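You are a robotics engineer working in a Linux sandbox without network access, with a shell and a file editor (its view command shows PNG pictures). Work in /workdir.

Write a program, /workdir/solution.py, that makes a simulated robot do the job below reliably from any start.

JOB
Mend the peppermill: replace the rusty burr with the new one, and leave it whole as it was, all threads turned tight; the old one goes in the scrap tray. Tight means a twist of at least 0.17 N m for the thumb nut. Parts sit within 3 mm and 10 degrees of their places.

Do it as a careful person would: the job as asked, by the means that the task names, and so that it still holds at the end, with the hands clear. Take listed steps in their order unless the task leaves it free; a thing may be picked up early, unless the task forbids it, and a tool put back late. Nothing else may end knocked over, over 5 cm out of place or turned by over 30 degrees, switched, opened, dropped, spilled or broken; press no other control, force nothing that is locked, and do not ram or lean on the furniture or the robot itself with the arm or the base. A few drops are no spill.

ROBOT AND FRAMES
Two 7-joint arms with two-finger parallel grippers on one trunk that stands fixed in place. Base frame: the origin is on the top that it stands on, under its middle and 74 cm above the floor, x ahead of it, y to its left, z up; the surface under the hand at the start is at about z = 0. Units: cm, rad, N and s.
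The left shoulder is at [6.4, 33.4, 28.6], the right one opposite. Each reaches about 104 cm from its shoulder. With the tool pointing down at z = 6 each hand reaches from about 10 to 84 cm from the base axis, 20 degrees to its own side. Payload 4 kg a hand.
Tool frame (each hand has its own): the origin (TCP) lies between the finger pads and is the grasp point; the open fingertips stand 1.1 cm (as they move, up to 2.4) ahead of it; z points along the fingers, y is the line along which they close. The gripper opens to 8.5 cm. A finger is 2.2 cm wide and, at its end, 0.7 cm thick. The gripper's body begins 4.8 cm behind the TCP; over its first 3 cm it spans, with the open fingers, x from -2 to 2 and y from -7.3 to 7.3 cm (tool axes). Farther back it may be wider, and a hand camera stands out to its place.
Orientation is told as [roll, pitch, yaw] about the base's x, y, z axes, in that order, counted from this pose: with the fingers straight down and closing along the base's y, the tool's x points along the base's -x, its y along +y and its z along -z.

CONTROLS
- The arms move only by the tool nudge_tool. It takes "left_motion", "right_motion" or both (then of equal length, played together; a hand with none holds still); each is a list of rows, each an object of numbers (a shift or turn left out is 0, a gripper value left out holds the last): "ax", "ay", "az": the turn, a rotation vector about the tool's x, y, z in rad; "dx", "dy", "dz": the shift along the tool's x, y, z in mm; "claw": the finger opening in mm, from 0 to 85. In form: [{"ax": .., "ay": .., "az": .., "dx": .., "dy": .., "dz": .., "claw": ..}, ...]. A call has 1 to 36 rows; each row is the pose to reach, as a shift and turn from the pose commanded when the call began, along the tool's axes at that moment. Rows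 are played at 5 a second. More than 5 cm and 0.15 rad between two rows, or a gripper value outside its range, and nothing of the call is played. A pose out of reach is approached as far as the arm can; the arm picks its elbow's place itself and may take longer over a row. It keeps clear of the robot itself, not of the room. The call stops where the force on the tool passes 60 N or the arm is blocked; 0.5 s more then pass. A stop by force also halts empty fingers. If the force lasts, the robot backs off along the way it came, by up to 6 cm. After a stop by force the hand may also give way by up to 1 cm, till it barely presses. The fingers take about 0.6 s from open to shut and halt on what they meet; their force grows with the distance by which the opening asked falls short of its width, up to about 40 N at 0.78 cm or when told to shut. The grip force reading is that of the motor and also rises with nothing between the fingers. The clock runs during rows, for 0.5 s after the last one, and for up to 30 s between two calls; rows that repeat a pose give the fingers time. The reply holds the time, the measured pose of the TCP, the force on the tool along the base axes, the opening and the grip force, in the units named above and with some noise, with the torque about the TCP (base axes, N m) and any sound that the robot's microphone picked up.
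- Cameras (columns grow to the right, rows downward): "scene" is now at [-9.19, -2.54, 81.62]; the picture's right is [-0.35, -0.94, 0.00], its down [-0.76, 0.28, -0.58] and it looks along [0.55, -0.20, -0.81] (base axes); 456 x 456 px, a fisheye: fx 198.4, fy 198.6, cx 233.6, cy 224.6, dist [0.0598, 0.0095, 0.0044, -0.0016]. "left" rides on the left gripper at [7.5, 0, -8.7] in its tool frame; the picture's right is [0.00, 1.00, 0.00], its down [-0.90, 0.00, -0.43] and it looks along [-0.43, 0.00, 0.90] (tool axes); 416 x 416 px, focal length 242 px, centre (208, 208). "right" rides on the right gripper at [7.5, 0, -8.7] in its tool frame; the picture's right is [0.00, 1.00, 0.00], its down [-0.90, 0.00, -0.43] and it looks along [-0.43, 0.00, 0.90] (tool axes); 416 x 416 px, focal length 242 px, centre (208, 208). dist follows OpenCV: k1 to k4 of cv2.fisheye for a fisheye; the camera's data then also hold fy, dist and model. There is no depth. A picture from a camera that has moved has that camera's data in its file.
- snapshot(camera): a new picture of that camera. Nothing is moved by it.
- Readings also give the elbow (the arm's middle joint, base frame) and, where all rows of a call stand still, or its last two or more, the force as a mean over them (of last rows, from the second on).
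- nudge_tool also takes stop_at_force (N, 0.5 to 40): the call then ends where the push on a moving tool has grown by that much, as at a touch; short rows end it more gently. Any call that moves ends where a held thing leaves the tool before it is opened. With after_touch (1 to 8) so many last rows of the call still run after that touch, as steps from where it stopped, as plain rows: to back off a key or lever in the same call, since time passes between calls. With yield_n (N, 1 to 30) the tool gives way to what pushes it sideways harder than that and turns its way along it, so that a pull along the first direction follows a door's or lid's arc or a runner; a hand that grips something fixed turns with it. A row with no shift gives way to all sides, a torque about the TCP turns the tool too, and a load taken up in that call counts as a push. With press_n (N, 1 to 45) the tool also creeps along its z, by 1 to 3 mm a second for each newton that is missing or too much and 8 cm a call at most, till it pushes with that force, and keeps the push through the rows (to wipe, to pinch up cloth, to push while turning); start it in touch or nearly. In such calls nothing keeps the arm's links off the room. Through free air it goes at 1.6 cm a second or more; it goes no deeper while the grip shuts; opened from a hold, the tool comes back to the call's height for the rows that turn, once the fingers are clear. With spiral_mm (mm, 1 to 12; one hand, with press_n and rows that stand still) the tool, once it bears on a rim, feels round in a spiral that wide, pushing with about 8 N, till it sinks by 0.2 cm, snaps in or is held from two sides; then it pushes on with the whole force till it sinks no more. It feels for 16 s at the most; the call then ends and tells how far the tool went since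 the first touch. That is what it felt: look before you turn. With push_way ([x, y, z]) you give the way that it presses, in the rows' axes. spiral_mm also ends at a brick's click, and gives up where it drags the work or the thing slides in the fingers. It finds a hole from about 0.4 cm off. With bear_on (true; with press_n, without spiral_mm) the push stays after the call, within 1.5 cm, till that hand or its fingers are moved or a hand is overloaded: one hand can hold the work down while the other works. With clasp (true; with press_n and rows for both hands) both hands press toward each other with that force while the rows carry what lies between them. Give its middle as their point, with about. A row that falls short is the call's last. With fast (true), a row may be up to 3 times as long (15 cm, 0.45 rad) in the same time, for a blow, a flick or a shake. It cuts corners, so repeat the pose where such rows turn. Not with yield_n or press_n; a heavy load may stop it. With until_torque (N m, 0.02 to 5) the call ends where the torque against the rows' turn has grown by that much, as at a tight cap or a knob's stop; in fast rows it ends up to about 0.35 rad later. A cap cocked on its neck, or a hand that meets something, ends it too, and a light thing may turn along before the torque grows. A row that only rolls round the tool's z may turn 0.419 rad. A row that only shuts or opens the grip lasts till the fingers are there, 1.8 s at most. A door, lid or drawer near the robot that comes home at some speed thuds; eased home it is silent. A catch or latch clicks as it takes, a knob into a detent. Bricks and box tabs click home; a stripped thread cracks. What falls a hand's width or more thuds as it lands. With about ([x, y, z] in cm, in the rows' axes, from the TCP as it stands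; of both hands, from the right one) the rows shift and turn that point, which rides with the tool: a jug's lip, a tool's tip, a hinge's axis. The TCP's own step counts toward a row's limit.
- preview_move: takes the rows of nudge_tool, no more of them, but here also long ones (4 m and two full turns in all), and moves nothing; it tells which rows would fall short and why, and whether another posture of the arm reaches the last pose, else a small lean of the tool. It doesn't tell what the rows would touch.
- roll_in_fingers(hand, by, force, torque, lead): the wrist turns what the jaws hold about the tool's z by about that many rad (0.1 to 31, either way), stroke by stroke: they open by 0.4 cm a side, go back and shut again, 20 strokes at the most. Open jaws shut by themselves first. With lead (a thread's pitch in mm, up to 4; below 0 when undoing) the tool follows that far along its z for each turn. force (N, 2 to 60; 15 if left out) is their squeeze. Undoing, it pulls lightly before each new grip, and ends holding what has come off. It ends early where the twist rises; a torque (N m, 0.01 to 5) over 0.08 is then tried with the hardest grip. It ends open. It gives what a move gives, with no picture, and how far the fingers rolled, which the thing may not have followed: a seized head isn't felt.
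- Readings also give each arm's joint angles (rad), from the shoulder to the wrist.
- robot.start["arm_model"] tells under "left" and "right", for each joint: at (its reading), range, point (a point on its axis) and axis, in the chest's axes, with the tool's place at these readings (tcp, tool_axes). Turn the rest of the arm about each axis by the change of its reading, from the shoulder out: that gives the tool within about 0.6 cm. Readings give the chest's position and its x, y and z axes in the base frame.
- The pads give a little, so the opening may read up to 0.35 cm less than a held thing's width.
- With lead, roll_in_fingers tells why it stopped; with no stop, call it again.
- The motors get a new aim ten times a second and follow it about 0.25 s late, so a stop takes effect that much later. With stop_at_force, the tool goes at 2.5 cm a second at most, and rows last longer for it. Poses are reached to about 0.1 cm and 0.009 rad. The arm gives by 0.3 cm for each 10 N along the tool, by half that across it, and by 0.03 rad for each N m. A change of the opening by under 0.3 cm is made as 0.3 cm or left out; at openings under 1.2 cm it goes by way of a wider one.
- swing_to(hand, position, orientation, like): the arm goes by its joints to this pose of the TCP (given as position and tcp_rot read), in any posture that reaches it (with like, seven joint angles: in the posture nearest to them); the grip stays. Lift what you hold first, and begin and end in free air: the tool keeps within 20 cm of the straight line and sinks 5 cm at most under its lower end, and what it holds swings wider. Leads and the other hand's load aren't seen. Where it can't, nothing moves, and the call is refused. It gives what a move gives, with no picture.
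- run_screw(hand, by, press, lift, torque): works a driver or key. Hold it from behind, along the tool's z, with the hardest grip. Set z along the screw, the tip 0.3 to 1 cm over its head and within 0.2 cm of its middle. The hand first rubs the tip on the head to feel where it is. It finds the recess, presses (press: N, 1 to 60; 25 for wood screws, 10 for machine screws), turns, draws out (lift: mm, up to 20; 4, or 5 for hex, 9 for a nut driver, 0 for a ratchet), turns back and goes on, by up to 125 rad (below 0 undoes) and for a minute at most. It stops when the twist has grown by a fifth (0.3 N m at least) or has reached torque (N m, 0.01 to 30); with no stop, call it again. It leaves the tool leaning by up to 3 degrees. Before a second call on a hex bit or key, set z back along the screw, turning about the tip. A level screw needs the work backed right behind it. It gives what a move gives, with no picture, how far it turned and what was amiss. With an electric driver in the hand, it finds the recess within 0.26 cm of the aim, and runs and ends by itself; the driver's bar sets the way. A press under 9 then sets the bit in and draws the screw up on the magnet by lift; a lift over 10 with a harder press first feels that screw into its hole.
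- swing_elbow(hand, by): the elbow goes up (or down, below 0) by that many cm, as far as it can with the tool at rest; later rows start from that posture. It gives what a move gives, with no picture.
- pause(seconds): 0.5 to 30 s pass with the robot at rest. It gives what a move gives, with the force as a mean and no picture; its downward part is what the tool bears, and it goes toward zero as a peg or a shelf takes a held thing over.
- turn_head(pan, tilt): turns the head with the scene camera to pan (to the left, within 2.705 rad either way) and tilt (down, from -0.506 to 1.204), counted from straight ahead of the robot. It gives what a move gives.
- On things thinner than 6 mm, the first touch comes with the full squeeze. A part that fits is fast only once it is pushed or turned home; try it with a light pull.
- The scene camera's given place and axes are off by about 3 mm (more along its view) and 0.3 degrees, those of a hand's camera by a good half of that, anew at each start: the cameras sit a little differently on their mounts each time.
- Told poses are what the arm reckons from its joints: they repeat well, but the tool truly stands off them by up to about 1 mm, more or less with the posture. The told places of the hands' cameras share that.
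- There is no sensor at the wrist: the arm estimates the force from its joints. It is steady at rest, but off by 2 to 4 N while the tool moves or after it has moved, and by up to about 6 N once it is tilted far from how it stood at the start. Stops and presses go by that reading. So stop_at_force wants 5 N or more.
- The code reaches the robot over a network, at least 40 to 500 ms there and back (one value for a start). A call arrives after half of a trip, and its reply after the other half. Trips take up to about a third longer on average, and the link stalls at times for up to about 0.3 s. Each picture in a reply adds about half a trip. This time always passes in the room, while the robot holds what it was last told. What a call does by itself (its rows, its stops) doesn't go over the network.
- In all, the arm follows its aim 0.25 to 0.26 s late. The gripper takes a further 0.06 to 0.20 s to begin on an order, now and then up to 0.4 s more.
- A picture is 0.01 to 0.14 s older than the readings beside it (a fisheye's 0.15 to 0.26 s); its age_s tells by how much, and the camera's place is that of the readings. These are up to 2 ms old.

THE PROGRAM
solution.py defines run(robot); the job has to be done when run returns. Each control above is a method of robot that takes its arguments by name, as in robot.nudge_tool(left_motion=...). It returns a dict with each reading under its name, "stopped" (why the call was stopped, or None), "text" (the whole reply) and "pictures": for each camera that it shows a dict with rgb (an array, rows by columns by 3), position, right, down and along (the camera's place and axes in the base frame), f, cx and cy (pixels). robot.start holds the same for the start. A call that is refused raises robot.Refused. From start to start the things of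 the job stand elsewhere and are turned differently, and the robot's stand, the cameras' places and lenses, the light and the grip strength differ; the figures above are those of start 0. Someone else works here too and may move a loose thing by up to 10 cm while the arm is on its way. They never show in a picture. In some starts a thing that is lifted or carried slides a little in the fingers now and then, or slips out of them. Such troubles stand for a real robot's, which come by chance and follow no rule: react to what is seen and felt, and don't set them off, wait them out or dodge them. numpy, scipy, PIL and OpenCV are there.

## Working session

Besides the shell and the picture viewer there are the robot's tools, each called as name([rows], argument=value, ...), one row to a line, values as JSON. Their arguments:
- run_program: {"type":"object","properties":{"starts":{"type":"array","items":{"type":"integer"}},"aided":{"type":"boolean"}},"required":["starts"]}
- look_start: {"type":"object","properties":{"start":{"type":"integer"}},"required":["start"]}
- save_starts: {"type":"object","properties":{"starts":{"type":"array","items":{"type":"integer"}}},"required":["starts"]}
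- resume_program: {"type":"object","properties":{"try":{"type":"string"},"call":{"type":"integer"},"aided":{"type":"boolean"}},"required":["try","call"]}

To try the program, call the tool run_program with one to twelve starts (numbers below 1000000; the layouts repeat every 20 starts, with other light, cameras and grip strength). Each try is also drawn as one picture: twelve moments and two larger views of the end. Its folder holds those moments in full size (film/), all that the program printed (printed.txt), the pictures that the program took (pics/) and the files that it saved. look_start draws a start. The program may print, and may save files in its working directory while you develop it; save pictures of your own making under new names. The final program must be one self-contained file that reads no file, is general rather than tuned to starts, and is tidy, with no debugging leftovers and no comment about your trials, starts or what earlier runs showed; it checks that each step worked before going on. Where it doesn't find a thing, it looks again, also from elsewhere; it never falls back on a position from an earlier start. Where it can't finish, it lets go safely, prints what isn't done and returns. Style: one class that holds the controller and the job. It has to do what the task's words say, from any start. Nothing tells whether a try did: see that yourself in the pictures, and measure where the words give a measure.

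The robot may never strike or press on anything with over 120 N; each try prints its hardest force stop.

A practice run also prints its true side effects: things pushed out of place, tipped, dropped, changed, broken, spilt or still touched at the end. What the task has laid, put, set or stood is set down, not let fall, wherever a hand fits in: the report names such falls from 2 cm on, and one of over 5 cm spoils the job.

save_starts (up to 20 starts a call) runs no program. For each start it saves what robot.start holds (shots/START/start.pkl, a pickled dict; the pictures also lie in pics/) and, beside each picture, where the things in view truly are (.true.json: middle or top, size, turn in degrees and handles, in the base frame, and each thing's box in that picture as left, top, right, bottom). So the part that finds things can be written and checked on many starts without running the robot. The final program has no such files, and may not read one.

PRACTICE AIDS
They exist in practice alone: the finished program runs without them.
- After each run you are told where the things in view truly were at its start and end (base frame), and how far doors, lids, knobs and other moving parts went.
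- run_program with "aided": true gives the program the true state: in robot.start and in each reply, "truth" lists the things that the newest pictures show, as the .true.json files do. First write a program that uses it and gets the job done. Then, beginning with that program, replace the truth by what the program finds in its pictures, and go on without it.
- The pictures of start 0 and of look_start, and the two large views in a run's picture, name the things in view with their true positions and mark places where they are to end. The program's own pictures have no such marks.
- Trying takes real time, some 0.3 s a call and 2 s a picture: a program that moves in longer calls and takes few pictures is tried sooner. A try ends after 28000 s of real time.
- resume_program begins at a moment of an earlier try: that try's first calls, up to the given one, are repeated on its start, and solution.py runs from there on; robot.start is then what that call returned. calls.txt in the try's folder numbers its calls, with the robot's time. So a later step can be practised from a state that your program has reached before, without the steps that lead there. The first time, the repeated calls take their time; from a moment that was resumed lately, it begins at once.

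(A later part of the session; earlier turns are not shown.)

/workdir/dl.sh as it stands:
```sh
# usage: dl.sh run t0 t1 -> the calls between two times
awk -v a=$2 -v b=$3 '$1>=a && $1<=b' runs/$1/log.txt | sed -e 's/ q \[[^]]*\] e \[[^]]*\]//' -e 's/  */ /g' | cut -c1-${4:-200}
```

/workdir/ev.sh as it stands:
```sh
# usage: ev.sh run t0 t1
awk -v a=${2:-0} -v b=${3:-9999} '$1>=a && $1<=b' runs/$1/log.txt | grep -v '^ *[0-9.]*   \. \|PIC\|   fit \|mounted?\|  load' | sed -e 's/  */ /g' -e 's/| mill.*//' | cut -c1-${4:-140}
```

View /workdir/runs/028_start307/film.png

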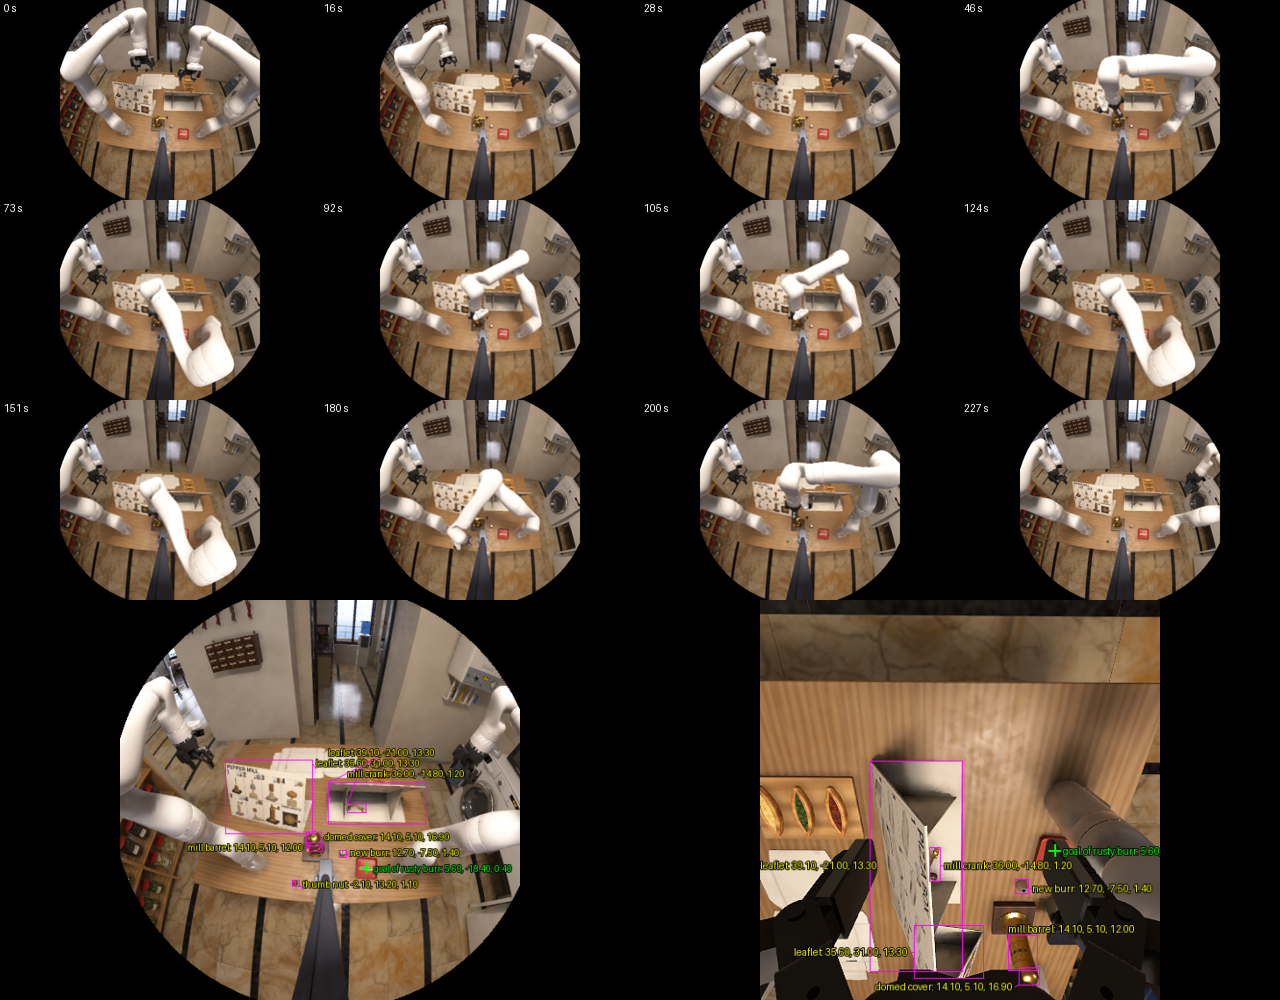

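```bash
cd /workdir && sh dl.sh 028_start307 186 230 260; cat ds.py; sed -n 1,200p q3.py | head -60
```

```text
 187.7 . nudge r [-2.04, 13.29, 8.79] [-0.004, -0.002, -0.787] F [-1.5, 0.4, -0.1] w 8.53 
 187.7 PIC 13 spot nut
 187.7 fit nut [-1.97 13.32 0. 3.3 ] 1 0.65 0.93
 187.7 SPOT nut True [-1.97 13.32 0. 3.3 ] err [ 0.13 0.12 0. -0. ] tilt 0 | mill 
 187.7 TRANSFER crank table
 187.7 refused [16. 21.6 6.5 1.6 0. ] right hand would fall short: row 7 (row 7: joint 6, 7 at its end (1 is at the shoulder); short by 0.2 cm and 0.122 rad; another posture of the arm reaches the last pose)
 187.7 refused [16. 21.6 6.5 1.6 0. ] right hand would fall short: row 7, 8 (row 7: joint 6, 7 at its end (1 is at the shoulder); short by 0.2 cm and 0.14 rad; another posture of the arm reaches the last pose
 187.7 refused [16. 21.6 6.5 1.6 0. ] right hand would fall short: row 7, 8 (row 7: joint 6, 7 at its end (1 is at the shoulder); short by 0.3 cm and 0.175 rad; another posture of the arm reaches the last pos
 195.6 . nudge r [6.04, 9.15, 28.67] [-0.002, -0.004, -2.752] F [-0.5, 0.1, -1.5] w 8.53 
 199.7 . nudge r [14.17, 5.06, 28.7] [-0.002, -0.002, 1.562] F [0.2, -0.1, 0.3] w 8.53 
 199.7 PIC 14 spot crank
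 199.7 fit mill [14.2 5.12 0. 4.72] 1 0.56 0.21
 199.7 mounted? crank [18.5 0.44 87.76 46.36]
 199.7 SPOT crank True [14.2 5.12 18.5 4.72] err [0.2 0.04 0. 0.16] tilt 5 | mill [14.2 5.12 0. 4.72] err [0.1 0.12 0. 0.16] tilt 0
 202.1 . nudge r [14.18, 5.06, 25.32] [0.0, 0.002, 1.572] F [-0.5, -0.1, 1.5] w 3.63 
 205.0 . nudge r {'stop_at_force': 9} [14.24, 5.13, 20.99] [0.0, 0.002, 1.572] F [-1.1, 0.2, -0.5] w 3.63 
 206.5 . nudge r [14.12, 5.12, 21.02] [0.002, 0.0, 1.574] F [-3.0, 0.5, 0.9] w 1.89 
 206.5 PIC 15 spot crank
 206.5 load crank [ 0.24 -0.15 0. ] 0.34
 209.1 . nudge r [14.21, 5.12, 25.56] [0.0, 0.0, 1.573] F [-0.8, -0.8, -1.2] w 1.89 [in hand [-0.2, 0.16, -0.06] tilt 5]
 209.1 refused [13.3 25.3 6.5 2.4 0. ] right hand would fall short: row 2, 3 (row 2: the arm would meet the robot's body; short by 0.5 cm and 0.017 rad; no clear posture reaches the last pose from here; it doe
 209.1 refused [13.3 25.3 6.5 2.4 0. ] right hand would fall short: row 3, 4 (row 3: the arm would meet the other arm; short by 17.8 cm and 0.0 rad; no clear posture reaches the last pose from here; it does wi
 209.1 refused [13.3 25.3 6.5 2.4 0. ] right hand would fall short: row 2, 3, 4 (row 2: the arm would meet the other arm; short by 1.3 cm and 0.035 rad; no clear posture reaches the last pose from here; it doe
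 209.1 OVER table False [in hand [-0.2, 0.16, -0.06] tilt 5] 
 209.1 refused [13.3 25.3 6.5 2.4 0. ] right hand would fall short: row 2, 3 (row 2: the arm would meet the robot's body; short by 0.5 cm and 0.017 rad; no clear posture reaches the last pose from here; it doe
 209.1 refused [13.3 25.3 6.5 2.4 0. ] right hand would fall short: row 3, 4 (row 3: the arm would meet the other arm; short by 17.8 cm and 0.0 rad; no clear posture reaches the last pose from here; it does wi
 209.1 refused [13.3 25.3 6.5 2.4 0. ] right hand would fall short: row 2, 3, 4 (row 2: the arm would meet the other arm; short by 1.3 cm and 0.035 rad; no clear posture reaches the last pose from here; it doe
 209.1 OVER table False [in hand [-0.2, 0.16, -0.06] tilt 5] 
 209.1 refused [13.3 25.3 6.5 2.4 0. ] right hand would fall short: row 2, 3 (row 2: the arm would meet the robot's body; short by 0.5 cm and 0.017 rad; no clear posture reaches the last pose from here; it doe
 209.1 refused [13.3 25.3 6.5 2.4 0. ] right hand would fall short: row 3, 4 (row 3: the arm would meet the other arm; short by 17.8 cm and 0.0 rad; no clear posture reaches the last pose from here; it does wi
 209.1 refused [13.3 25.3 6.5 2.4 0. ] right hand would fall short: row 2, 3, 4 (row 2: the arm would meet the other arm; short by 1.3 cm and 0.035 rad; no clear posture reaches the last pose from here; it doe
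 209.1 OVER table False [in hand [-0.2, 0.16, -0.06] tilt 5] 
 215.8 . nudge r {'stop_at_force': 6.0} [14.23, 5.1, 23.06] [0.0, 0.0, 1.573] F [-1.3, -1.1, 1.4] w 1.89 8 (right hand): TOUCH [in hand [-0.22, 0.18, -0.06] tilt 5]
 217.1 . nudge r [14.23, 5.1, 23.06] [0.0, 0.0, 1.573] F [-1.3, -0.6, 0.6] w 3.63 heard: thud 
 218.8 . nudge r [14.21, 5.09, 27.74] [-0.002, 0.0, 1.573] F [-0.4, 0.8, -1.3] w 3.63 
 220.7 . nudge r [14.21, 5.12, 30.76] [0.0, 0.004, 1.573] F [-1.0, -0.1, 0.7] w 8.53 
 221.9 . nudge r [14.2, 5.12, 30.76] [0.0, 0.002, 1.573] F [-1.0, -0.1, 0.7] w 8.53 
 226.5 . nudge r [29.94, -48.03, 40.02] [0.001, -0.002, 1.575] F [-0.8, 0.9, -0.2] w 8.53 
from off import *
import glob,os
def runs(pat='0[12][0-9]_start*'):
    return [os.path.basename(os.path.dirname(f)) for f in sorted(glob.glob(f'runs/{pat}/rec.pkl'))]
def tr(r,name):
    """true pose in this very record, or None"""
    if not any(t['name']==TRUE[name] for t in r['truth']): return None
    return true([r],name)
def lathe(profile,n=24):
    a=np.arange(n)*math.tau/n
    return np.array([(r*math.cos(t),r*math.sin(t),z) for r,z in profile for t in a])
def box(x0,x1,h,z0,z1): return np.array([(x,y,z) for x in (x0,x1) for y in (-h,h) for z in (z0,z1)],float)
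def put(l,p):
    c,s=math.cos(p[3]),math.sin(p[3]); return l@np.array([[c,s,0],[-s,c,0],[0,0,1]])+p[:3]
from rp import *
m,v,recs=full('027_start307')
print({k:np.round(p,1) for k,p in m.things.items()})
for h in SIDE:
    G=m.grip_goals(h,'crank'); print(h,[(np.round(g[0][1],1),round(g[1],1)) for g in G])
    for turn in (0,math.pi):
        g=m.grip_pose(h,'crank',m.things['crank'],m.things['crank'][3]-turn); tr_=np.linspace(m.raised(g,7.7),g,6)
        print('  ',np.round(g,1),m.overreach(h,tr_).round(1),m.clearance(tr_,3.6,None,['crank']).round(1), np.linalg.norm(m.wrist(h,tr_),axis=1).round(1))
        load_=m.load_of('crank',g); print('   put',[(np.round(x[0][1],1),round(x[1],1)) for x in m.put_goals(h,load_,'mill')])
Image.fromarray(cv2.resize(draw(m),None,fx=2,fy=2,interpolation=cv2.INTER_NEAREST)).save('v/a.png')
```

```bash
cd /workdir && sh ev.sh 028_start417 0 319 150 | grep -v refused; grep -c refused runs/028_start417/log.txt; awk '$1>=300 && $1<=320' runs/028_start417/log.txt | grep -v refused | cut -c1-300
```

```text
 40.8 CAL [13.95 5.16 0.01 -0.02 0.2 ] [269.4 270.4 270.1 269.8] 0.06
 40.8 FOUND mill [13.95 5.16 0. 4.71] err [-0.05 0.16 0. -0.07] tilt 0
 40.8 FOUND tray [ 10.28 -13.01 0. 4.79] err [-0.12 -0.01 0. -0.55] tilt 0
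 40.8 FOUND new burr [ 2.75 10.36 0. 4.71] err [-0.05 0.16 0. -0. ] tilt 0
 40.8 TRANSFER nut table
 52.3 SPOT nut True [13.95 5.18 19.7 4.71] err [-0.05 0.18 0. -0. ] tilt 0 
 157.9 OVER table True [in hand [0.02, -0.22, 0.11] tilt 0] 
 159.6 LOST nut
 159.6 SEARCH nut
 173.8 SEARCHED nut [13.44 23.99 0. 4.09] err [-0.06 0.29 0.7 0. ] tilt 124
 173.8 TRANSFER crank table
 176.4 SPOT crank True [13.87 5.4 18.5 4.82] err [ 0.04 0.05 0. -0.94] tilt 5 
 187.9 OVER table True [in hand [-0.05, -0.05, -0.63] tilt 7] 
 195.8 SPOT crank True [20.78 19.09 0. 5.54] err [ 0.05 0.2 0. -0.4 ] tilt 0 
 195.8 TRANSFER cover table
 199.8 SPOT cover True [13.74 5.43 15.4 4.83] err [-0.06 0.13 0. -0. ] tilt 0 
 214.9 OVER table True [in hand [-0.06, 0.0, -0.02] tilt 0] 
 222.7 SPOT cover True [-3.25 23.19 0. 7.11] err [-0.05 0.29 0. -0. ] tilt 0 
 222.7 TRANSFER barrel table
 226.7 SPOT barrel True [13.77 5.41 8. 4.83] err [-0.03 0.11 0. -0. ] tilt 0 
 240.4 OVER table True [in hand [-0.12, -0.08, 0.02] tilt 0] 
 248.2 SPOT barrel True [26.82 5.94 0. 4.71] err [0.02 0.14 0. 0. ] tilt 0 
 248.2 TRANSFER old burr tray
 252.5 SPOT old burr True [13.74 5.36 8.7 4.83] err [-0.06 0.06 0. -0. ] tilt 0 
 272.1 OVER tray True [in hand [-0.04, 0.11, 0.15] tilt 4] [ 10.16 -12.97 0. 4.79] err [-0.24 0.03 0. -0.33] tilt 0
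 280.0 SPOT old burr True [ 10.05 -13.07 0.4 4.32] err [-0.05 0.13 0. 0. ] tilt 0 
 280.0 TRANSFER new burr mill
 289.7 SPOT new burr False [ 2.75 10.36 0. 4.71] err [-2.65 -4.54 0. -0. ] tilt 0 
 289.7 SEARCH new burr
 301.0 SEARCHED new burr [ 5.48 15.26 0. 4.71] err [-0.02 0.16 0. -0. ] tilt 0
 304.9 SPOT new burr True [ 5.5 15.32 0. 4.71] err [ 0. 0.22 0. -0. ] tilt 0 
 318.5 LOST new burr
 318.5 OVER mill False [13.74 5.36 0. 4.83] err [-0.06 0.06 0. -0.54] tilt 0
 318.5 SEARCH new burr
54
 301.0   . nudge r  [2.7, 10.47, 31.52] [0.001, -0.002, -0.719] F [-0.3, 0.1, -0.8] w 8.49 q [1.4, 0.3, -0.4, 1.4, 0.1, 1.4, 0.6] e [10.0, -20.0, 68.0]  
 301.0 PIC 34 search new burr
 301.0   fit new burr [ 5.48 15.26  0.    4.71] 2 0.62 1.0
 301.0   fit new burr [28.15 -0.22  0.    4.71] 2 0.11 0.39
 301.0   fit new burr [ 11.73 -10.58   0.4    4.71] 2 0.18 0.23
 301.0   fit new burr [26.59 -9.09  0.    4.71] 2 0.08 0.05
 301.0   fit new burr [ 1.89 29.21  0.    4.71] 2 0.03 0.25
 301.0   fit new burr [ 5.96 29.77  0.    4.71] 2 0.05 0.17
 301.0   fit new burr [26.58 -4.85  0.    4.71] 2 0.1 0.04
 301.0   fit new burr [0.26 3.69 0.   4.71] 2 0.11 0.22
 301.0 SEARCHED new burr [ 5.48 15.26  0.    4.71] err [-0.02  0.16  0.   -0.  ] tilt 0
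 304.9   . nudge r  [4.9, 15.31, 8.19] [-0.002, -0.553, -0.005] F [0.9, 0.8, 1.2] w 8.49 q [1.7, 0.8, -0.3, 1.6, 0.8, 1.2, 0.7] e [2.0, -2.0, 57.0]  
 304.9 PIC 35 spot new burr
 304.9   fit new burr [ 5.5  15.32  0.    4.71] 1 0.61 0.99
 304.9 SPOT new burr True [ 5.5  15.32  0.    4.71] err [ 0.    0.22  0.   -0.  ] tilt 0 | mill 
 306.8   . nudge r  [4.91, 15.4, 5.87] [0.0, -0.55, -0.007] F [1.9, 1.0, 2.6] w 4.12 q [1.7, 0.9, -0.3, 1.6, 0.9, 1.1, 0.6] e [2.0, -1.0, 55.0]  
 308.9   . nudge r {'stop_at_force': 9} [4.91, 15.39, 3.04] [0.001, -0.551, -0.007] F [2.2, 1.0, 1.9] w 4.12 q [1.7, 0.9, -0.3, 1.6, 0.9, 1.1, 0.6] e [1.0, 0.0, 54.0]  
 311.1   . nudge r {'stop_at_force': 5} [4.93, 15.35, 2.53] [0.002, -0.55, -0.007] F [0.9, 1.4, 2.1] w 4.12 q [1.7, 0.9, -0.3, 1.6, 0.9, 1.1, 0.6] e [1.0, 1.0, 54.0]  8 (right hand): TOUCH 
 312.0   . nudge r  [4.93, 15.37, 2.75] [0.002, -0.55, -0.007] F [-0.6, 1.7, 3.1] w 4.12 q [1.7, 0.9, -0.3, 1.6, 0.9, 1.1, 0.6] e [1.0, 1.0, 54.0]  
 313.1   . nudge r  [4.94, 15.38, 2.77] [0.002, -0.55, -0.007] F [-0.1, 2.0, 3.3] w 3.41 q [1.7, 0.9, -0.3, 1.6, 0.9, 1.1, 0.6] e [1.0, 1.0, 54.0]  
 313.1 PIC 36 spot new burr
 313.1   load new burr [ 0.01  0.17 -0.01] 0.54
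 314.9   . nudge r  [4.86, 15.31, 6.72] [0.0, -0.55, -0.007] F [1.9, 0.0, -0.2] w 3.41 q [1.7, 0.9, -0.3, 1.6, 0.9, 1.1, 0.6] e [2.0, -1.0, 56.0]  [in hand [-0.11, -0.18, 0.01] tilt 0]
 318.5   . nudge r  [4.87, 15.32, 20.18] [0.003, -0.546, -0.007] F [2.2, 0.3, 0.8] w 0.0 q [1.7, 0.7, -0.4, 1.5, 0.7, 1.4, 0.8] e [4.0, -7.0, 62.0]  4 (right hand): the held thing left the tool [in hand [9.95, -9.35, 15.7] tilt 112]
 318.5 LOST new burr
 318.5 OVER mill False  [13.74  5.36  0.    4.83] err [-0.06  0.06  0.   -0.54] tilt 0
 318.5 SEARCH new burr
 320.0   . nudge r  [4.86, 15.33, 20.22] [0.003, -0.546, -0.007] F [2.2, 0.6, 2.0] w 8.53 q [1.7, 0.7, -0.4, 1.5, 0.7, 1.4, 0.8] e [4.0, -7.0, 62.0]  
```

```bash
cd /workdir && for f in runs/0*/log.txt; do n=$(grep -c "left the tool" $f); if [ $n -gt 0 ]; then echo "== $f"; grep -A0 "left the tool" $f | sed -e 's/ q \[[^]]*\] e \[[^]]*\]//' | cut -c1-230; grep "SEARCHED\|LOST" $f | cut -c1-120; fi; done; ls runs | wc -l; ls runs/0*/log.txt | wc -l
```

```text
== runs/016_start7/log.txt
 333.6   . nudge l  [20.8, -14.3, 6.07] [0.0, 0.002, 0.789] F [-0.1, -0.5, -0.1] w 2.37  10 (left hand): the held thing left the tool [in hand [2.82, -1.12, 3.9] tilt 0]
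--
 334.2   . nudge l  [20.81, -14.31, 6.8] [0.0, 0.002, 0.789] F [0.0, -1.4, -0.5] w 0.0  1 (left hand): the held thing left the tool 
 333.6 LOST cover
== runs/019_start25/log.txt
 194.3   . nudge r  [54.94, -15.99, 24.37] [0.0, 0.001, -1.567] F [1.1, 1.1, -3.4] w 0.0  9 (right hand): the held thing left the tool [in hand [-0.03, 0.16, 7.91] tilt 0]
 194.3 LOST barrel
== runs/019_start29/log.txt
 380.1   . nudge l  [50.76, 50.49, 6.6] [-0.002, 0.001, -1.92] F [-1.5, -0.5, -0.5] w 0.0  1 (left hand): the held thing left the tool 
 379.5 LOST nut
== runs/027_start216/log.txt
 216.0   . nudge r  [50.02, -20.94, 20.19] [0.002, 0.003, 2.761] F [-0.1, 1.2, 0.1] w 0.87  5 (right hand): the held thing left the tool [in hand [0.02, 0.05, 3.72] tilt 0]
 216.0 LOST barrel
 222.8 SEARCHED barrel [ 50.09 -20.75   8.     0.01] err [-0.01  0.15  0.   -0.  ] tilt 0
== runs/028_start408/log.txt
 224.7   . nudge r  [55.17, -16.16, 28.23] [-0.002, 0.005, -2.74] F [-0.1, -1.5, -0.9] w 0.45  13 (right hand): the held thing left the tool [in hand [-0.05, -0.32, 11.8] tilt 0]
--
 249.1   . nudge r {'stop_at_force': 6.0} [32.82, -11.99, 10.82] [0.0, 0.003, -0.782] F [-0.6, -0.8, -0.5] w 0.0  1 (right hand): the held thing left the tool [in hand [-0.26, 2.35, 2.41] tilt 0]
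--
 422.7   . nudge r  [41.34, -15.72, 6.52] [-0.003, 0.003, 1.983] F [-1.0, 0.3, -1.1] w 0.0  4 (right hand): the held thing left the tool [in hand [0.19, -0.35, 3.72] tilt 0]
 224.7 LOST barrel
 232.2 SEARCHED barrel [ 55.13 -16.15   8.    -0.  ] err [ 0.03 -0.15  0.    0.  ] tilt 0
 249.1 LOST barrel
 258.2 SEARCHED barrel [ 34.72 -10.71   0.     0.01] err [ 0.12 -0.21  0.    0.  ] tilt 0
 422.7 LOST nut
 453.9 SEARCHED nut [ 41.75 -15.88   0.    -0.37] err [ 0.05 -0.18  0.   -0.  ] tilt 0
== runs/028_start417/log.txt
 159.6   . nudge r {'stop_at_force': 6.0} [14.78, 18.97, 5.24] [-0.002, 0.002, 0.005] F [-0.6, 1.2, 1.3] w 0.0  1 (right hand): the held thing left the tool [in hand [1.39, 4.62, 3.13] tilt 121]
--
 318.5   . nudge r  [4.87, 15.32, 20.18] [0.003, -0.546, -0.007] F [2.2, 0.3, 0.8] w 0.0  4 (right hand): the held thing left the tool [in hand [9.95, -9.35, 15.7] tilt 112]
 159.6 LOST nut
 173.8 SEARCHED nut [13.44 23.99  0.    4.09] err [-0.06  0.29  0.7   0.  ] tilt 124
 301.0 SEARCHED new burr [ 5.48 15.26  0.    4.71] err [-0.02  0.16  0.   -0.  ] tilt 0
 318.5 LOST new burr
83
60
```

```bash
cd /workdir && sh ev.sh 028_start309 0 999 200 | grep -v refused; grep "SPOT\|OVER mill" runs/028_start309/log.txt | sed -e 's/.*| mill//' | cut -c1-100 | grep err | head -30
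```

```text
 39.8 CAL [55.23 36.07 -0.05 0.15 0.14] [180.3 180.2 179.2 180. ] 0.25
 39.8 FOUND mill [55.23 36.07 0. 3.14] err [ 0.23 0.07 0. -0.08] tilt 0
 39.8 FOUND tray [31.59 37.84 0. 3.16] err [ 0.19 -0.06 0. -0.76] tilt 0
 39.8 FOUND new burr [22.79 42.42 0. 3.14] err [ 0.49 -0.28 0. -0. ] tilt 0
 39.8 TRANSFER nut table
 51.3 SPOT nut True [55.2 36.15 19.7 3.14] err [ 0.2 0.15 0. -0. ] tilt 0 
 155.6 OVER table True [in hand [0.2, -0.14, -0.31] tilt 0] 
 162.6 SPOT nut True [49.57 49.3 0. 3.03] err [ 0.17 -0. 0. -0. ] tilt 0 
 162.6 TRANSFER crank table
 168.3 SPOT crank True [55.27 36.3 18.5 3.4 ] err [ 0.12 -0.01 0. -0.03] tilt 5 
 178.8 OVER table True [in hand [-0.16, 0.16, 0.04] tilt 5] 
 186.0 SPOT crank True [66.53 47.94 0. 3.14] err [ 0.21 0.14 0. -0.25] tilt 0 
 186.0 TRANSFER cover table
 189.4 SPOT cover True [55.3 36.32 15.4 3.29] err [ 0.2 0.02 0. -0. ] tilt 0 
 201.0 OVER table True [in hand [-0.15, 0.27, 0.07] tilt 1] 
 208.1 SPOT cover True [70.13 38.23 0. 4.01] err [ 0.23 0.13 0. -0. ] tilt 0 
 208.1 TRANSFER barrel table
 210.6 SPOT barrel True [55.35 36.29 8. 3.37] err [ 0.25 -0.01 0. -0. ] tilt 0 
 224.0 OVER table True [in hand [-0.2, 0.04, -0.01] tilt 1] 
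 231.4 SPOT barrel True [69.07 27.64 0. 4.79] err [ 0.17 0.14 0. -0. ] tilt 0 
 231.4 TRANSFER old burr tray
 234.7 SPOT old burr True [55.33 36.17 8.7 3.4 ] err [ 0.23 -0.03 0. -0. ] tilt 0 
 253.6 OVER tray True [in hand [0.04, -0.06, -0.21] tilt 1] [31.45 37.81 0. 3.18] err [ 0.05 -0.09 0. 0.07] tilt 0
 261.0 SPOT old burr True [31.77 38.02 0.4 2.78] err [0.17 0.02 0. 0. ] tilt 0 
 261.0 TRANSFER new burr mill
 263.4 SPOT new burr True [22.59 42.68 0. 3.14] err [ 0.29 -0.02 0. -0. ] tilt 0 
 276.0 OVER mill True [in hand [-0.27, 0.07, 0.3] tilt 1] [55.47 36.19 0. 3.42] err [ 0.37 -0.01 0. 0.73] tilt 0
 278.6 MOUNT new burr 12.03
 292.1 MOUNT new burr 0.18
 296.9 SPOT new burr True [55.36 36.21 8.7 3.4 ] err [0.26 0.01 0. 0. ] tilt 0 
 296.9 TRANSFER barrel mill
 300.3 SPOT barrel True [69.11 27.56 0. 4.79] err [ 0.21 0.06 0. -0. ] tilt 0 
 310.5 OVER mill True [in hand [-0.19, -0.07, 0.14] tilt 1] [55.42 36.18 0. 3.4 ] err [ 0.32 -0.02 0. -0.35] tilt 0
 318.7 MOUNT barrel 0.03
 323.0 SPOT barrel True [55.42 36.26 8. 3.4 ] err [ 0.22 0.06 0. -0. ] tilt 0 
 323.0 TRANSFER cover mill
 325.4 SPOT cover True [70.09 38.23 0. 4.01] err [ 0.19 0.13 0. -0. ] tilt 0 
 335.5 OVER mill True [in hand [-0.11, 0.16, 0.07] tilt 0] [55.44 36.23 0. 3.4 ] err [ 0.34 0.03 0. -0.41] tilt 0
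 340.6 MOUNT cover -0.02
 344.4 SPOT cover True [55.39 36.26 15.4 3.4 ] err [ 0.19 0.06 0. -0. ] tilt 0 
 344.4 TRANSFER crank mill
 347.8 SPOT crank True [66.54 47.92 0. 3.14] err [ 0.22 0.12 0. -0.13] tilt 0 
 358.0 OVER mill True [in hand [-0.19, 0.13, -0.1] tilt 0] [55.4 36.21 0. 3.4 ] err [ 0.3 0.01 0. -0.3 ] tilt 0
 360.6 MOUNT crank 2.01
 367.7 MOUNT crank -0.06
 371.3 SPOT crank True [55.32 36.28 18.5 3.39] err [ 0.17 -0.02 0. -0.85] tilt 5 
 371.3 TRANSFER nut mill
 375.1 SPOT nut True [49.61 49.32 0. 3.03] err [ 0.21 0.02 0. -0. ] tilt 0 
 384.3 OVER mill True [in hand [-0.14, 0.05, -0.02] tilt 0] [55.32 36.18 0. 3.39] err [ 0.22 -0.02 0. -0.78] tilt 0
 387.1 MOUNT nut 0.27
 416.2 MOUNT nut -0.06
 541.0 SPOT nut True [55.42 36.09 19.7 3.37] err [ 0.32 -0.01 0. 0. ] tilt 0 
 541.0 SPOT crank True [55.37 36.14 18.5 3.37] err [0.23 0.17 0. 0.87] tilt 0 
 [55.2  36.15  0.    3.14] err [ 0.2   0.15  0.   -0.15] tilt 0
 [55.27 36.3   0.    3.2 ] err [  0.17   0.1    0.   -11.39] tilt 0
 [55.3  36.32  0.    3.29] err [ 0.2   0.12  0.   -6.77] tilt 0
 [55.35 36.29  0.    3.37] err [ 0.25  0.09  0.   -2.15] tilt 0
 [55.33 36.17  0.    3.4 ] err [ 0.23 -0.03  0.   -0.38] tilt 0
 276.0 OVER mill True [in hand [-0.27, 0.07, 0.3] tilt 1] [55.47 36.19  0.    3.42] err [ 0.37 -0.01
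 [55.36 36.21  0.    3.4 ] err [ 0.26  0.01  0.   -0.1 ] tilt 0
 310.5 OVER mill True [in hand [-0.19, -0.07, 0.14] tilt 1] [55.42 36.18  0.    3.4 ] err [ 0.32 -0.
 [55.42 36.26  0.    3.4 ] err [ 0.32  0.06  0.   -0.1 ] tilt 0
 335.5 OVER mill True [in hand [-0.11, 0.16, 0.07] tilt 0] [55.44 36.23  0.    3.4 ] err [ 0.34  0.0
 [55.39 36.26  0.    3.4 ] err [ 0.29  0.06  0.   -0.16] tilt 0
 358.0 OVER mill True [in hand [-0.19, 0.13, -0.1] tilt 0] [55.4  36.21  0.    3.4 ] err [ 0.3   0.0
 [55.32 36.28  0.    3.39] err [ 0.22  0.08  0.   -0.56] tilt 0
 384.3 OVER mill True [in hand [-0.14, 0.05, -0.02] tilt 0] [55.32 36.18  0.    3.39] err [ 0.22 -0.
 [55.42 36.09  0.    3.37] err [ 0.32 -0.01  0.    0.03] tilt 0
 [55.37 36.14  0.    3.37] err [0.27 0.04 0.   0.16] tilt 0
```

```bash
cd /workdir && sh dl.sh 028_start309 51 160 170 | grep -v "PIC\|fit" | awk 'NR<=16 || NR>36' | cut -c1-150
```

```text
 51.3 . nudge l [55.29, 36.09, 28.38] [-0.002, -0.002, -1.178] F [0.9, -0.8, -0.4] w 8.51 
 51.3 mounted? nut [19.7 0.31 90.84 86.75]
 51.3 SPOT nut True [55.2 36.15 19.7 3.14] err [ 0.2 0.15 0. -0. ] tilt 0 | mill [55.2 36.15 0. 3.14] err [ 0.2 0.15 0. -0.15] tilt 0
 52.8 . nudge l [55.17, 36.2, 25.04] [-0.002, -0.003, -1.176] F [0.5, -2.2, 1.7] w 4.16 
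 54.6 . nudge l {'stop_at_force': 9} [55.25, 36.15, 22.5] [-0.002, -0.002, -1.176] F [0.5, -1.3, -0.7] w 4.16 
 55.6 . nudge l [55.25, 36.15, 22.5] [-0.002, -0.002, -1.176] F [0.7, -1.1, -0.9] w 3.55 
 59.6 . nudge l [55.18, 36.21, 22.44] [-0.007, -0.002, 0.801] F [0.8, 0.4, -0.7] w 3.55 
 60.6 . nudge l [55.14, 36.21, 22.54] [-0.002, -0.002, 0.803] F [-0.2, 0.2, 1.1] w 2.48 
 65.0 . nudge l [55.2, 36.17, 22.15] [-0.003, 0.0, -0.68] F [-1.1, -0.6, -10.2] w 2.48 
 67.0 . nudge l [55.21, 36.18, 22.15] [-0.003, 0.0, -0.683] F [0.8, -1.6, -1.4] w 3.55 
 71.2 . nudge l [55.2, 36.2, 22.59] [-0.005, -0.002, 0.805] F [0.3, 0.6, -0.1] w 3.55 
 72.4 . nudge l [55.16, 36.23, 22.58] [-0.002, -0.002, 0.807] F [-1.2, 3.1, 0.5] w 2.48 
 76.7 . nudge l [55.18, 36.13, 22.21] [-0.002, -0.002, -0.674] F [0.1, 1.3, -8.7] w 2.48 
 79.0 . nudge l [55.18, 36.21, 22.21] [-0.003, -0.004, -0.677] F [0.9, -0.8, 0.7] w 3.55 
 83.4 . nudge l [55.26, 36.22, 22.69] [-0.006, 0.003, 0.805] F [2.1, 0.2, -0.5] w 3.55 
 84.3 . nudge l [55.19, 36.2, 22.68] [0.007, 0.003, 0.805] F [-2.7, 1.8, -0.4] w 2.48 
 146.6 . nudge l [55.28, 36.15, 23.18] [-0.002, -0.002, -0.676] F [-1.6, -2.3, -2.5] w 2.4 
 147.4 . nudge l [55.24, 36.16, 23.13] [-0.004, 0.0, -0.677] F [-1.5, -2.4, -2.4] w 2.4 
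 149.2 . nudge l {'stop_at_force': 7} [55.19, 36.16, 24.03] [-0.002, 0.0, -0.677] F [-1.2, -0.3, 0.2] w 2.4 
 149.2 load nut [-0.23 0.05 0. ] 0.5
 150.4 . nudge l [55.21, 36.15, 25.89] [-0.002, 0.0, -0.677] F [0.1, 1.0, -0.2] w 2.4 [in hand [0.09, -0.25, -0.41] tilt 1]
 151.7 . nudge l [52.29, 42.79, 25.94] [0.0, 0.002, -0.728] F [0.0, -0.5, -0.3] w 2.4 [in hand [0.04, -0.26, -0.36] tilt 1]
 153.5 . nudge l [49.39, 49.33, 6.79] [0.0, -0.003, -0.78] F [0.6, 0.6, 1.6] w 2.4 [in hand [0.08, -0.06, -0.41] tilt 0]
 155.6 . swing l {'by': 9.405808453762454} [49.42, 49.3, 6.79] [0.004, -0.004, -0.782] F [-0.6, -0.5, -1.5] w 2.4 [in hand [0.13, -0.07, -0.31] tilt 0
 155.6 load nut [ 0. 0. -0.02] 0.5
 155.6 OVER table True [in hand [0.2, -0.14, -0.31] tilt 0] 
 156.7 . nudge l [49.41, 49.29, 5.26] [0.002, -0.002, -0.782] F [-2.1, 0.3, 0.4] w 2.4 [in hand [0.19, -0.13, -0.24] tilt 0]
 159.8 . nudge l {'stop_at_force': 6.0} [49.39, 49.32, 2.56] [0.002, -0.002, -0.782] F [-0.4, 0.0, 1.9] w 2.4 12 (left hand): TOUCH [in hand [0.23, -0
```

```bash
cd /workdir && for f in runs/02[3-8]*/log.txt; do echo -n "$f: "; grep "CAL" $f | head -1 | cut -c8-48 | tr '\n' ' '; grep "FOUND mill" $f | sed -e 's/.*err//' | cut -c1-28 | tr '\n' ' '; grep "SPOT nut" $f | head -1 | sed -e 's/|.*//' -e 's/.*err//' | cut -c1-22| tr '\n' ' '; grep "MOUNT" $f | awk '{printf "%s ", $NF}'; echo; done
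```

```text
runs/023_start208/log.txt: CAL [ 54.97 -15.83   0.11  -0.18   0.05]   [-0.03  0.17  0.    0.06] t  [-0.03  0.19  0.    0 
runs/023_start211/log.txt: CAL [54.99 36.1  -0.01 -0.04  0.28] [179.  [-0.01  0.1   0.   -0.17] t  [-0.01  0.08  0.    0 
runs/023_start212/log.txt: CAL [54.89 35.88 -0.02 -0.04 -0.07] [179.  [-0.11 -0.12  0.   -0.57] t  [-0.13 -0.09  0.   -0 
runs/023_start218/log.txt: CAL [13.84  5.06 -0.19  0.    0.14] [269.  [-0.16  0.06  0.   -0.25] t  [-0.16  0.06  0.   -0 
runs/024_start208/log.txt: CAL [ 54.96 -15.85   0.11  -0.15   0.01]   [-0.04  0.15  0.    0.05] t  [-0.02  0.18  0.    0 0.01 0.01 0.0 0.01 -0.07 
runs/024_start211/log.txt: CAL [54.99 36.11 -0.02 -0.05  0.31] [179.  [-0.01  0.11  0.   -0.11] t  [-0.03  0.12  0.    0 0.01 0.01 0.01 0.03 0.1 
runs/024_start212/log.txt: CAL [54.88 35.92 -0.01 -0.02 -0.12] [179.  [-0.12 -0.08  0.   -0.46] t  [-0.09 -0.08  0.   -0 -0.02 0.08 0.01 -0.29 -0.05 
runs/024_start213/log.txt: CAL [54.94 35.87  0.04  0.07 -0.09] [179.  [-0.06 -0.13  0.   -0.18] t  [-0.07 -0.11  0.    0 0.01 -0.02 -0.02 0.0 -0.1 
runs/024_start214/log.txt: CAL [54.99 36.03  0.21 -0.22 -0.06] [180.  [-0.01  0.03  0.   -0.03] t  [0.01 0.05 0.   0.  ] -0.05 0.02 0.03 -0.01 -0.02 
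runs/024_start215/log.txt: CAL [54.87 36.03  0.31  0.03 -0.38] [180.  [-0.13  0.03  0.   -0.07] t  [-0.11  0.05  0.   -0 -0.04 0.03 0.0 0.2 -0.12 
runs/024_start216/log.txt: CAL [ 50.   -20.82   0.25  -0.17  -0.04]   [ 0.    0.18  0.   -0.16] t  [ 0.    0.14  0.   -0 0.01 0.07 -0.02 0.02 -0.12 -0.18 
runs/024_start218/log.txt: CAL [13.85  5.04 -0.2   0.02  0.11] [269.  [-0.15  0.04  0.   -0.23] t  [-0.13  0.04  0.   -0 -0.04 -0.33 0.01 -0.02 -0.04 
runs/027_start216/log.txt: CAL [ 50.02 -20.83   0.25  -0.17  -0.04]   [ 0.02  0.17  0.   -0.1 ] t  [-0.    0.15  0.   -0 11.72 -0.02 0.03 0.01 0.01 -0.1 -0.41 
runs/027_start300/log.txt: CAL [ 49.94 -21.12   0.08   0.01  -0.18]   [-0.06 -0.12  0.    0.15] t  [-0.03 -0.12  0.   -0 -0.01 0.01 -0.01 -0.03 0.01 
runs/027_start301/log.txt: CAL [54.82 35.93 -0.07  0.05 -0.  ] [180.  [-0.18 -0.07  0.   -0.17] t  [-0.18 -0.09  0.   -0 -0.03 0.01 -0.03 -0.02 -0.02 
runs/027_start302/log.txt: CAL [55.05 35.9   0.21 -0.02 -0.11] [179.  [ 0.05 -0.1   0.   -0.11] t  [ 0.05 -0.08  0.   -0 0.01 -0.01 4.13 0.0 0.02 -0.04 
runs/027_start303/log.txt: CAL [54.94 35.98  0.02  0.04 -0.2 ] [179.  [-0.06 -0.02  0.   -0.11] t  [-0.06 -0.02  0.    0 10.77 0.0 0.05 0.02 -0.01 0.01 
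runs/027_start304/log.txt: CAL [ 49.81 -21.07  -0.1   -0.19   0.1 ]   [-0.19 -0.07  0.   -0.25] t  [-0.16 -0.05  0.   -0 0.02 0.01 0.01 0.0 -0.07 
runs/027_start305/log.txt: CAL [ 55.15 -15.92   0.18   0.12   0.25]   [ 0.15  0.08  0.   -0.25] t  [0.15 0.03 0.   0.  ] 0.04 0.03 0.0 2.0 0.01 0.28 -0.04 
runs/027_start306/log.txt: CAL [ 54.85 -15.9   -0.19   0.04  -0.18]   [-0.15  0.1   0.   -0.02] t  [-0.13  0.1   0.    0 -0.02 0.86 -0.03 -0.05 -0.03 -0.08 -0.38 
runs/027_start307/log.txt: CAL [14.13  5.08 -0.   -0.22  0.38] [269.  [ 0.13  0.08  0.   -0.31] t  [ 0.15  0.06  0.   -0 9.72 0.02 0.02 -0.02 
runs/027_start309/log.txt: CAL [55.23 36.08 -0.04  0.17  0.12] [180.  [0.23 0.08 0.   0.07] tilt   [ 0.21  0.17  0.   -0 
runs/027_start310/log.txt: CAL [54.99 36.    0.05 -0.26  0.11] [179.  [-0.01  0.    0.   -0.22] t  [ 0.03  0.05  0.   -0 9.79 0.04 0.04 -0.05 -0.04 0.0 
runs/027_start317/log.txt: CAL [13.85  5.    0.02 -0.14  0.2 ] [269.  [-0.15  0.    0.   -0.05] t  [-0.17  0.    0.    0 0.0 0.05 0.0 -0.28 0.0 
runs/028_start304/log.txt: CAL [ 49.83 -21.06  -0.11  -0.2    0.08]   [-0.17 -0.06  0.   -0.33] t  [-0.17 -0.09  0.   -0 -0.03 0.03 0.01 0.01 -0.1 
runs/028_start307/log.txt: CAL [14.13  5.08 -0.01 -0.22  0.39] [270.  [ 0.13  0.08  0.   -0.17] t  [ 0.13  0.06  0.   -0 
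runs/028_start309/log.txt: CAL [55.23 36.07 -0.05  0.15  0.14] [180.  [ 0.23  0.07  0.   -0.08] t  [ 0.2   0.15  0.   -0 12.03 0.18 0.03 -0.02 2.01 -0.06 0.27 -0.06 
runs/028_start400/log.txt: CAL [ 50.17 -21.01   0.08  -0.09  -0.25]   [ 0.17 -0.01  0.   -0.12] t  [0.22 0.01 0.   0.  ] 10.77 0.01 0.01 0.01 0.01 0.02 -0.04 
runs/028_start401/log.txt: CAL [54.89 36.12  0.14  0.06 -0.28] [180.  [-0.11  0.12  0.    0.09] t  [-0.13  0.14  0.    0 9.75 -0.01 0.0 -0.01 -0.23 -0.01 
runs/028_start405/log.txt: CAL [ 54.96 -16.1   -0.06   0.23   0.37]   [-0.04 -0.1   0.   -0.12] t  [-0.02 -0.07  0.    0 9.1 0.02 0.04 1.27 -0.04 1.75 -0.33 0.28 
runs/028_start408/log.txt: CAL [ 55.01 -16.05  -0.04  -0.01   0.23]   [ 0.01 -0.05  0.   -0.15] t  [ 0.03 -0.08  0.    0 9.67 0.89 -0.02 0.05 0.05 0.02 0.66 0.38 0.36 0.36 0.02 
runs/028_start412/log.txt: CAL [54.93 36.   -0.02  0.27  0.  ] [179.  [-0.07  0.    0.    0.01] t  [-0.09 -0.02  0.    0 9.74 0.0 0.0 4.08 0.01 0.0 -0.07 
runs/028_start413/log.txt: CAL [54.97 35.91  0.02 -0.04  0.15] [179.  [-0.03 -0.09  0.   -0.48] t  [-0.05 -0.09  0.   -0 -0.03 0.02 4.03 -0.02 2.06 0.02 -0.06 
runs/028_start414/log.txt: CAL [55.04 35.9   0.1  -0.02 -0.06] [179.  [ 0.04 -0.1   0.   -0.28] t  [ 0.04 -0.12  0.   -0 0.49 -0.01 0.0 0.0 -0.02 -0.01 
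runs/028_start417/log.txt: CAL [13.95  5.16  0.01 -0.02  0.2 ] [269.  [-0.05  0.16  0.   -0.07] t  [-0.05  0.18  0.   -0 
runs/028_start419/log.txt: CAL [ 54.86 -15.9    0.07  -0.11   0.19]   [-0.14  0.1   0.    0.28] t  [-0.09  0.1   0.    0 10.88 -0.04 0.88 0.4 0.35 0.24 -0.0 2.08 0.02 0.16 -0.15 
```

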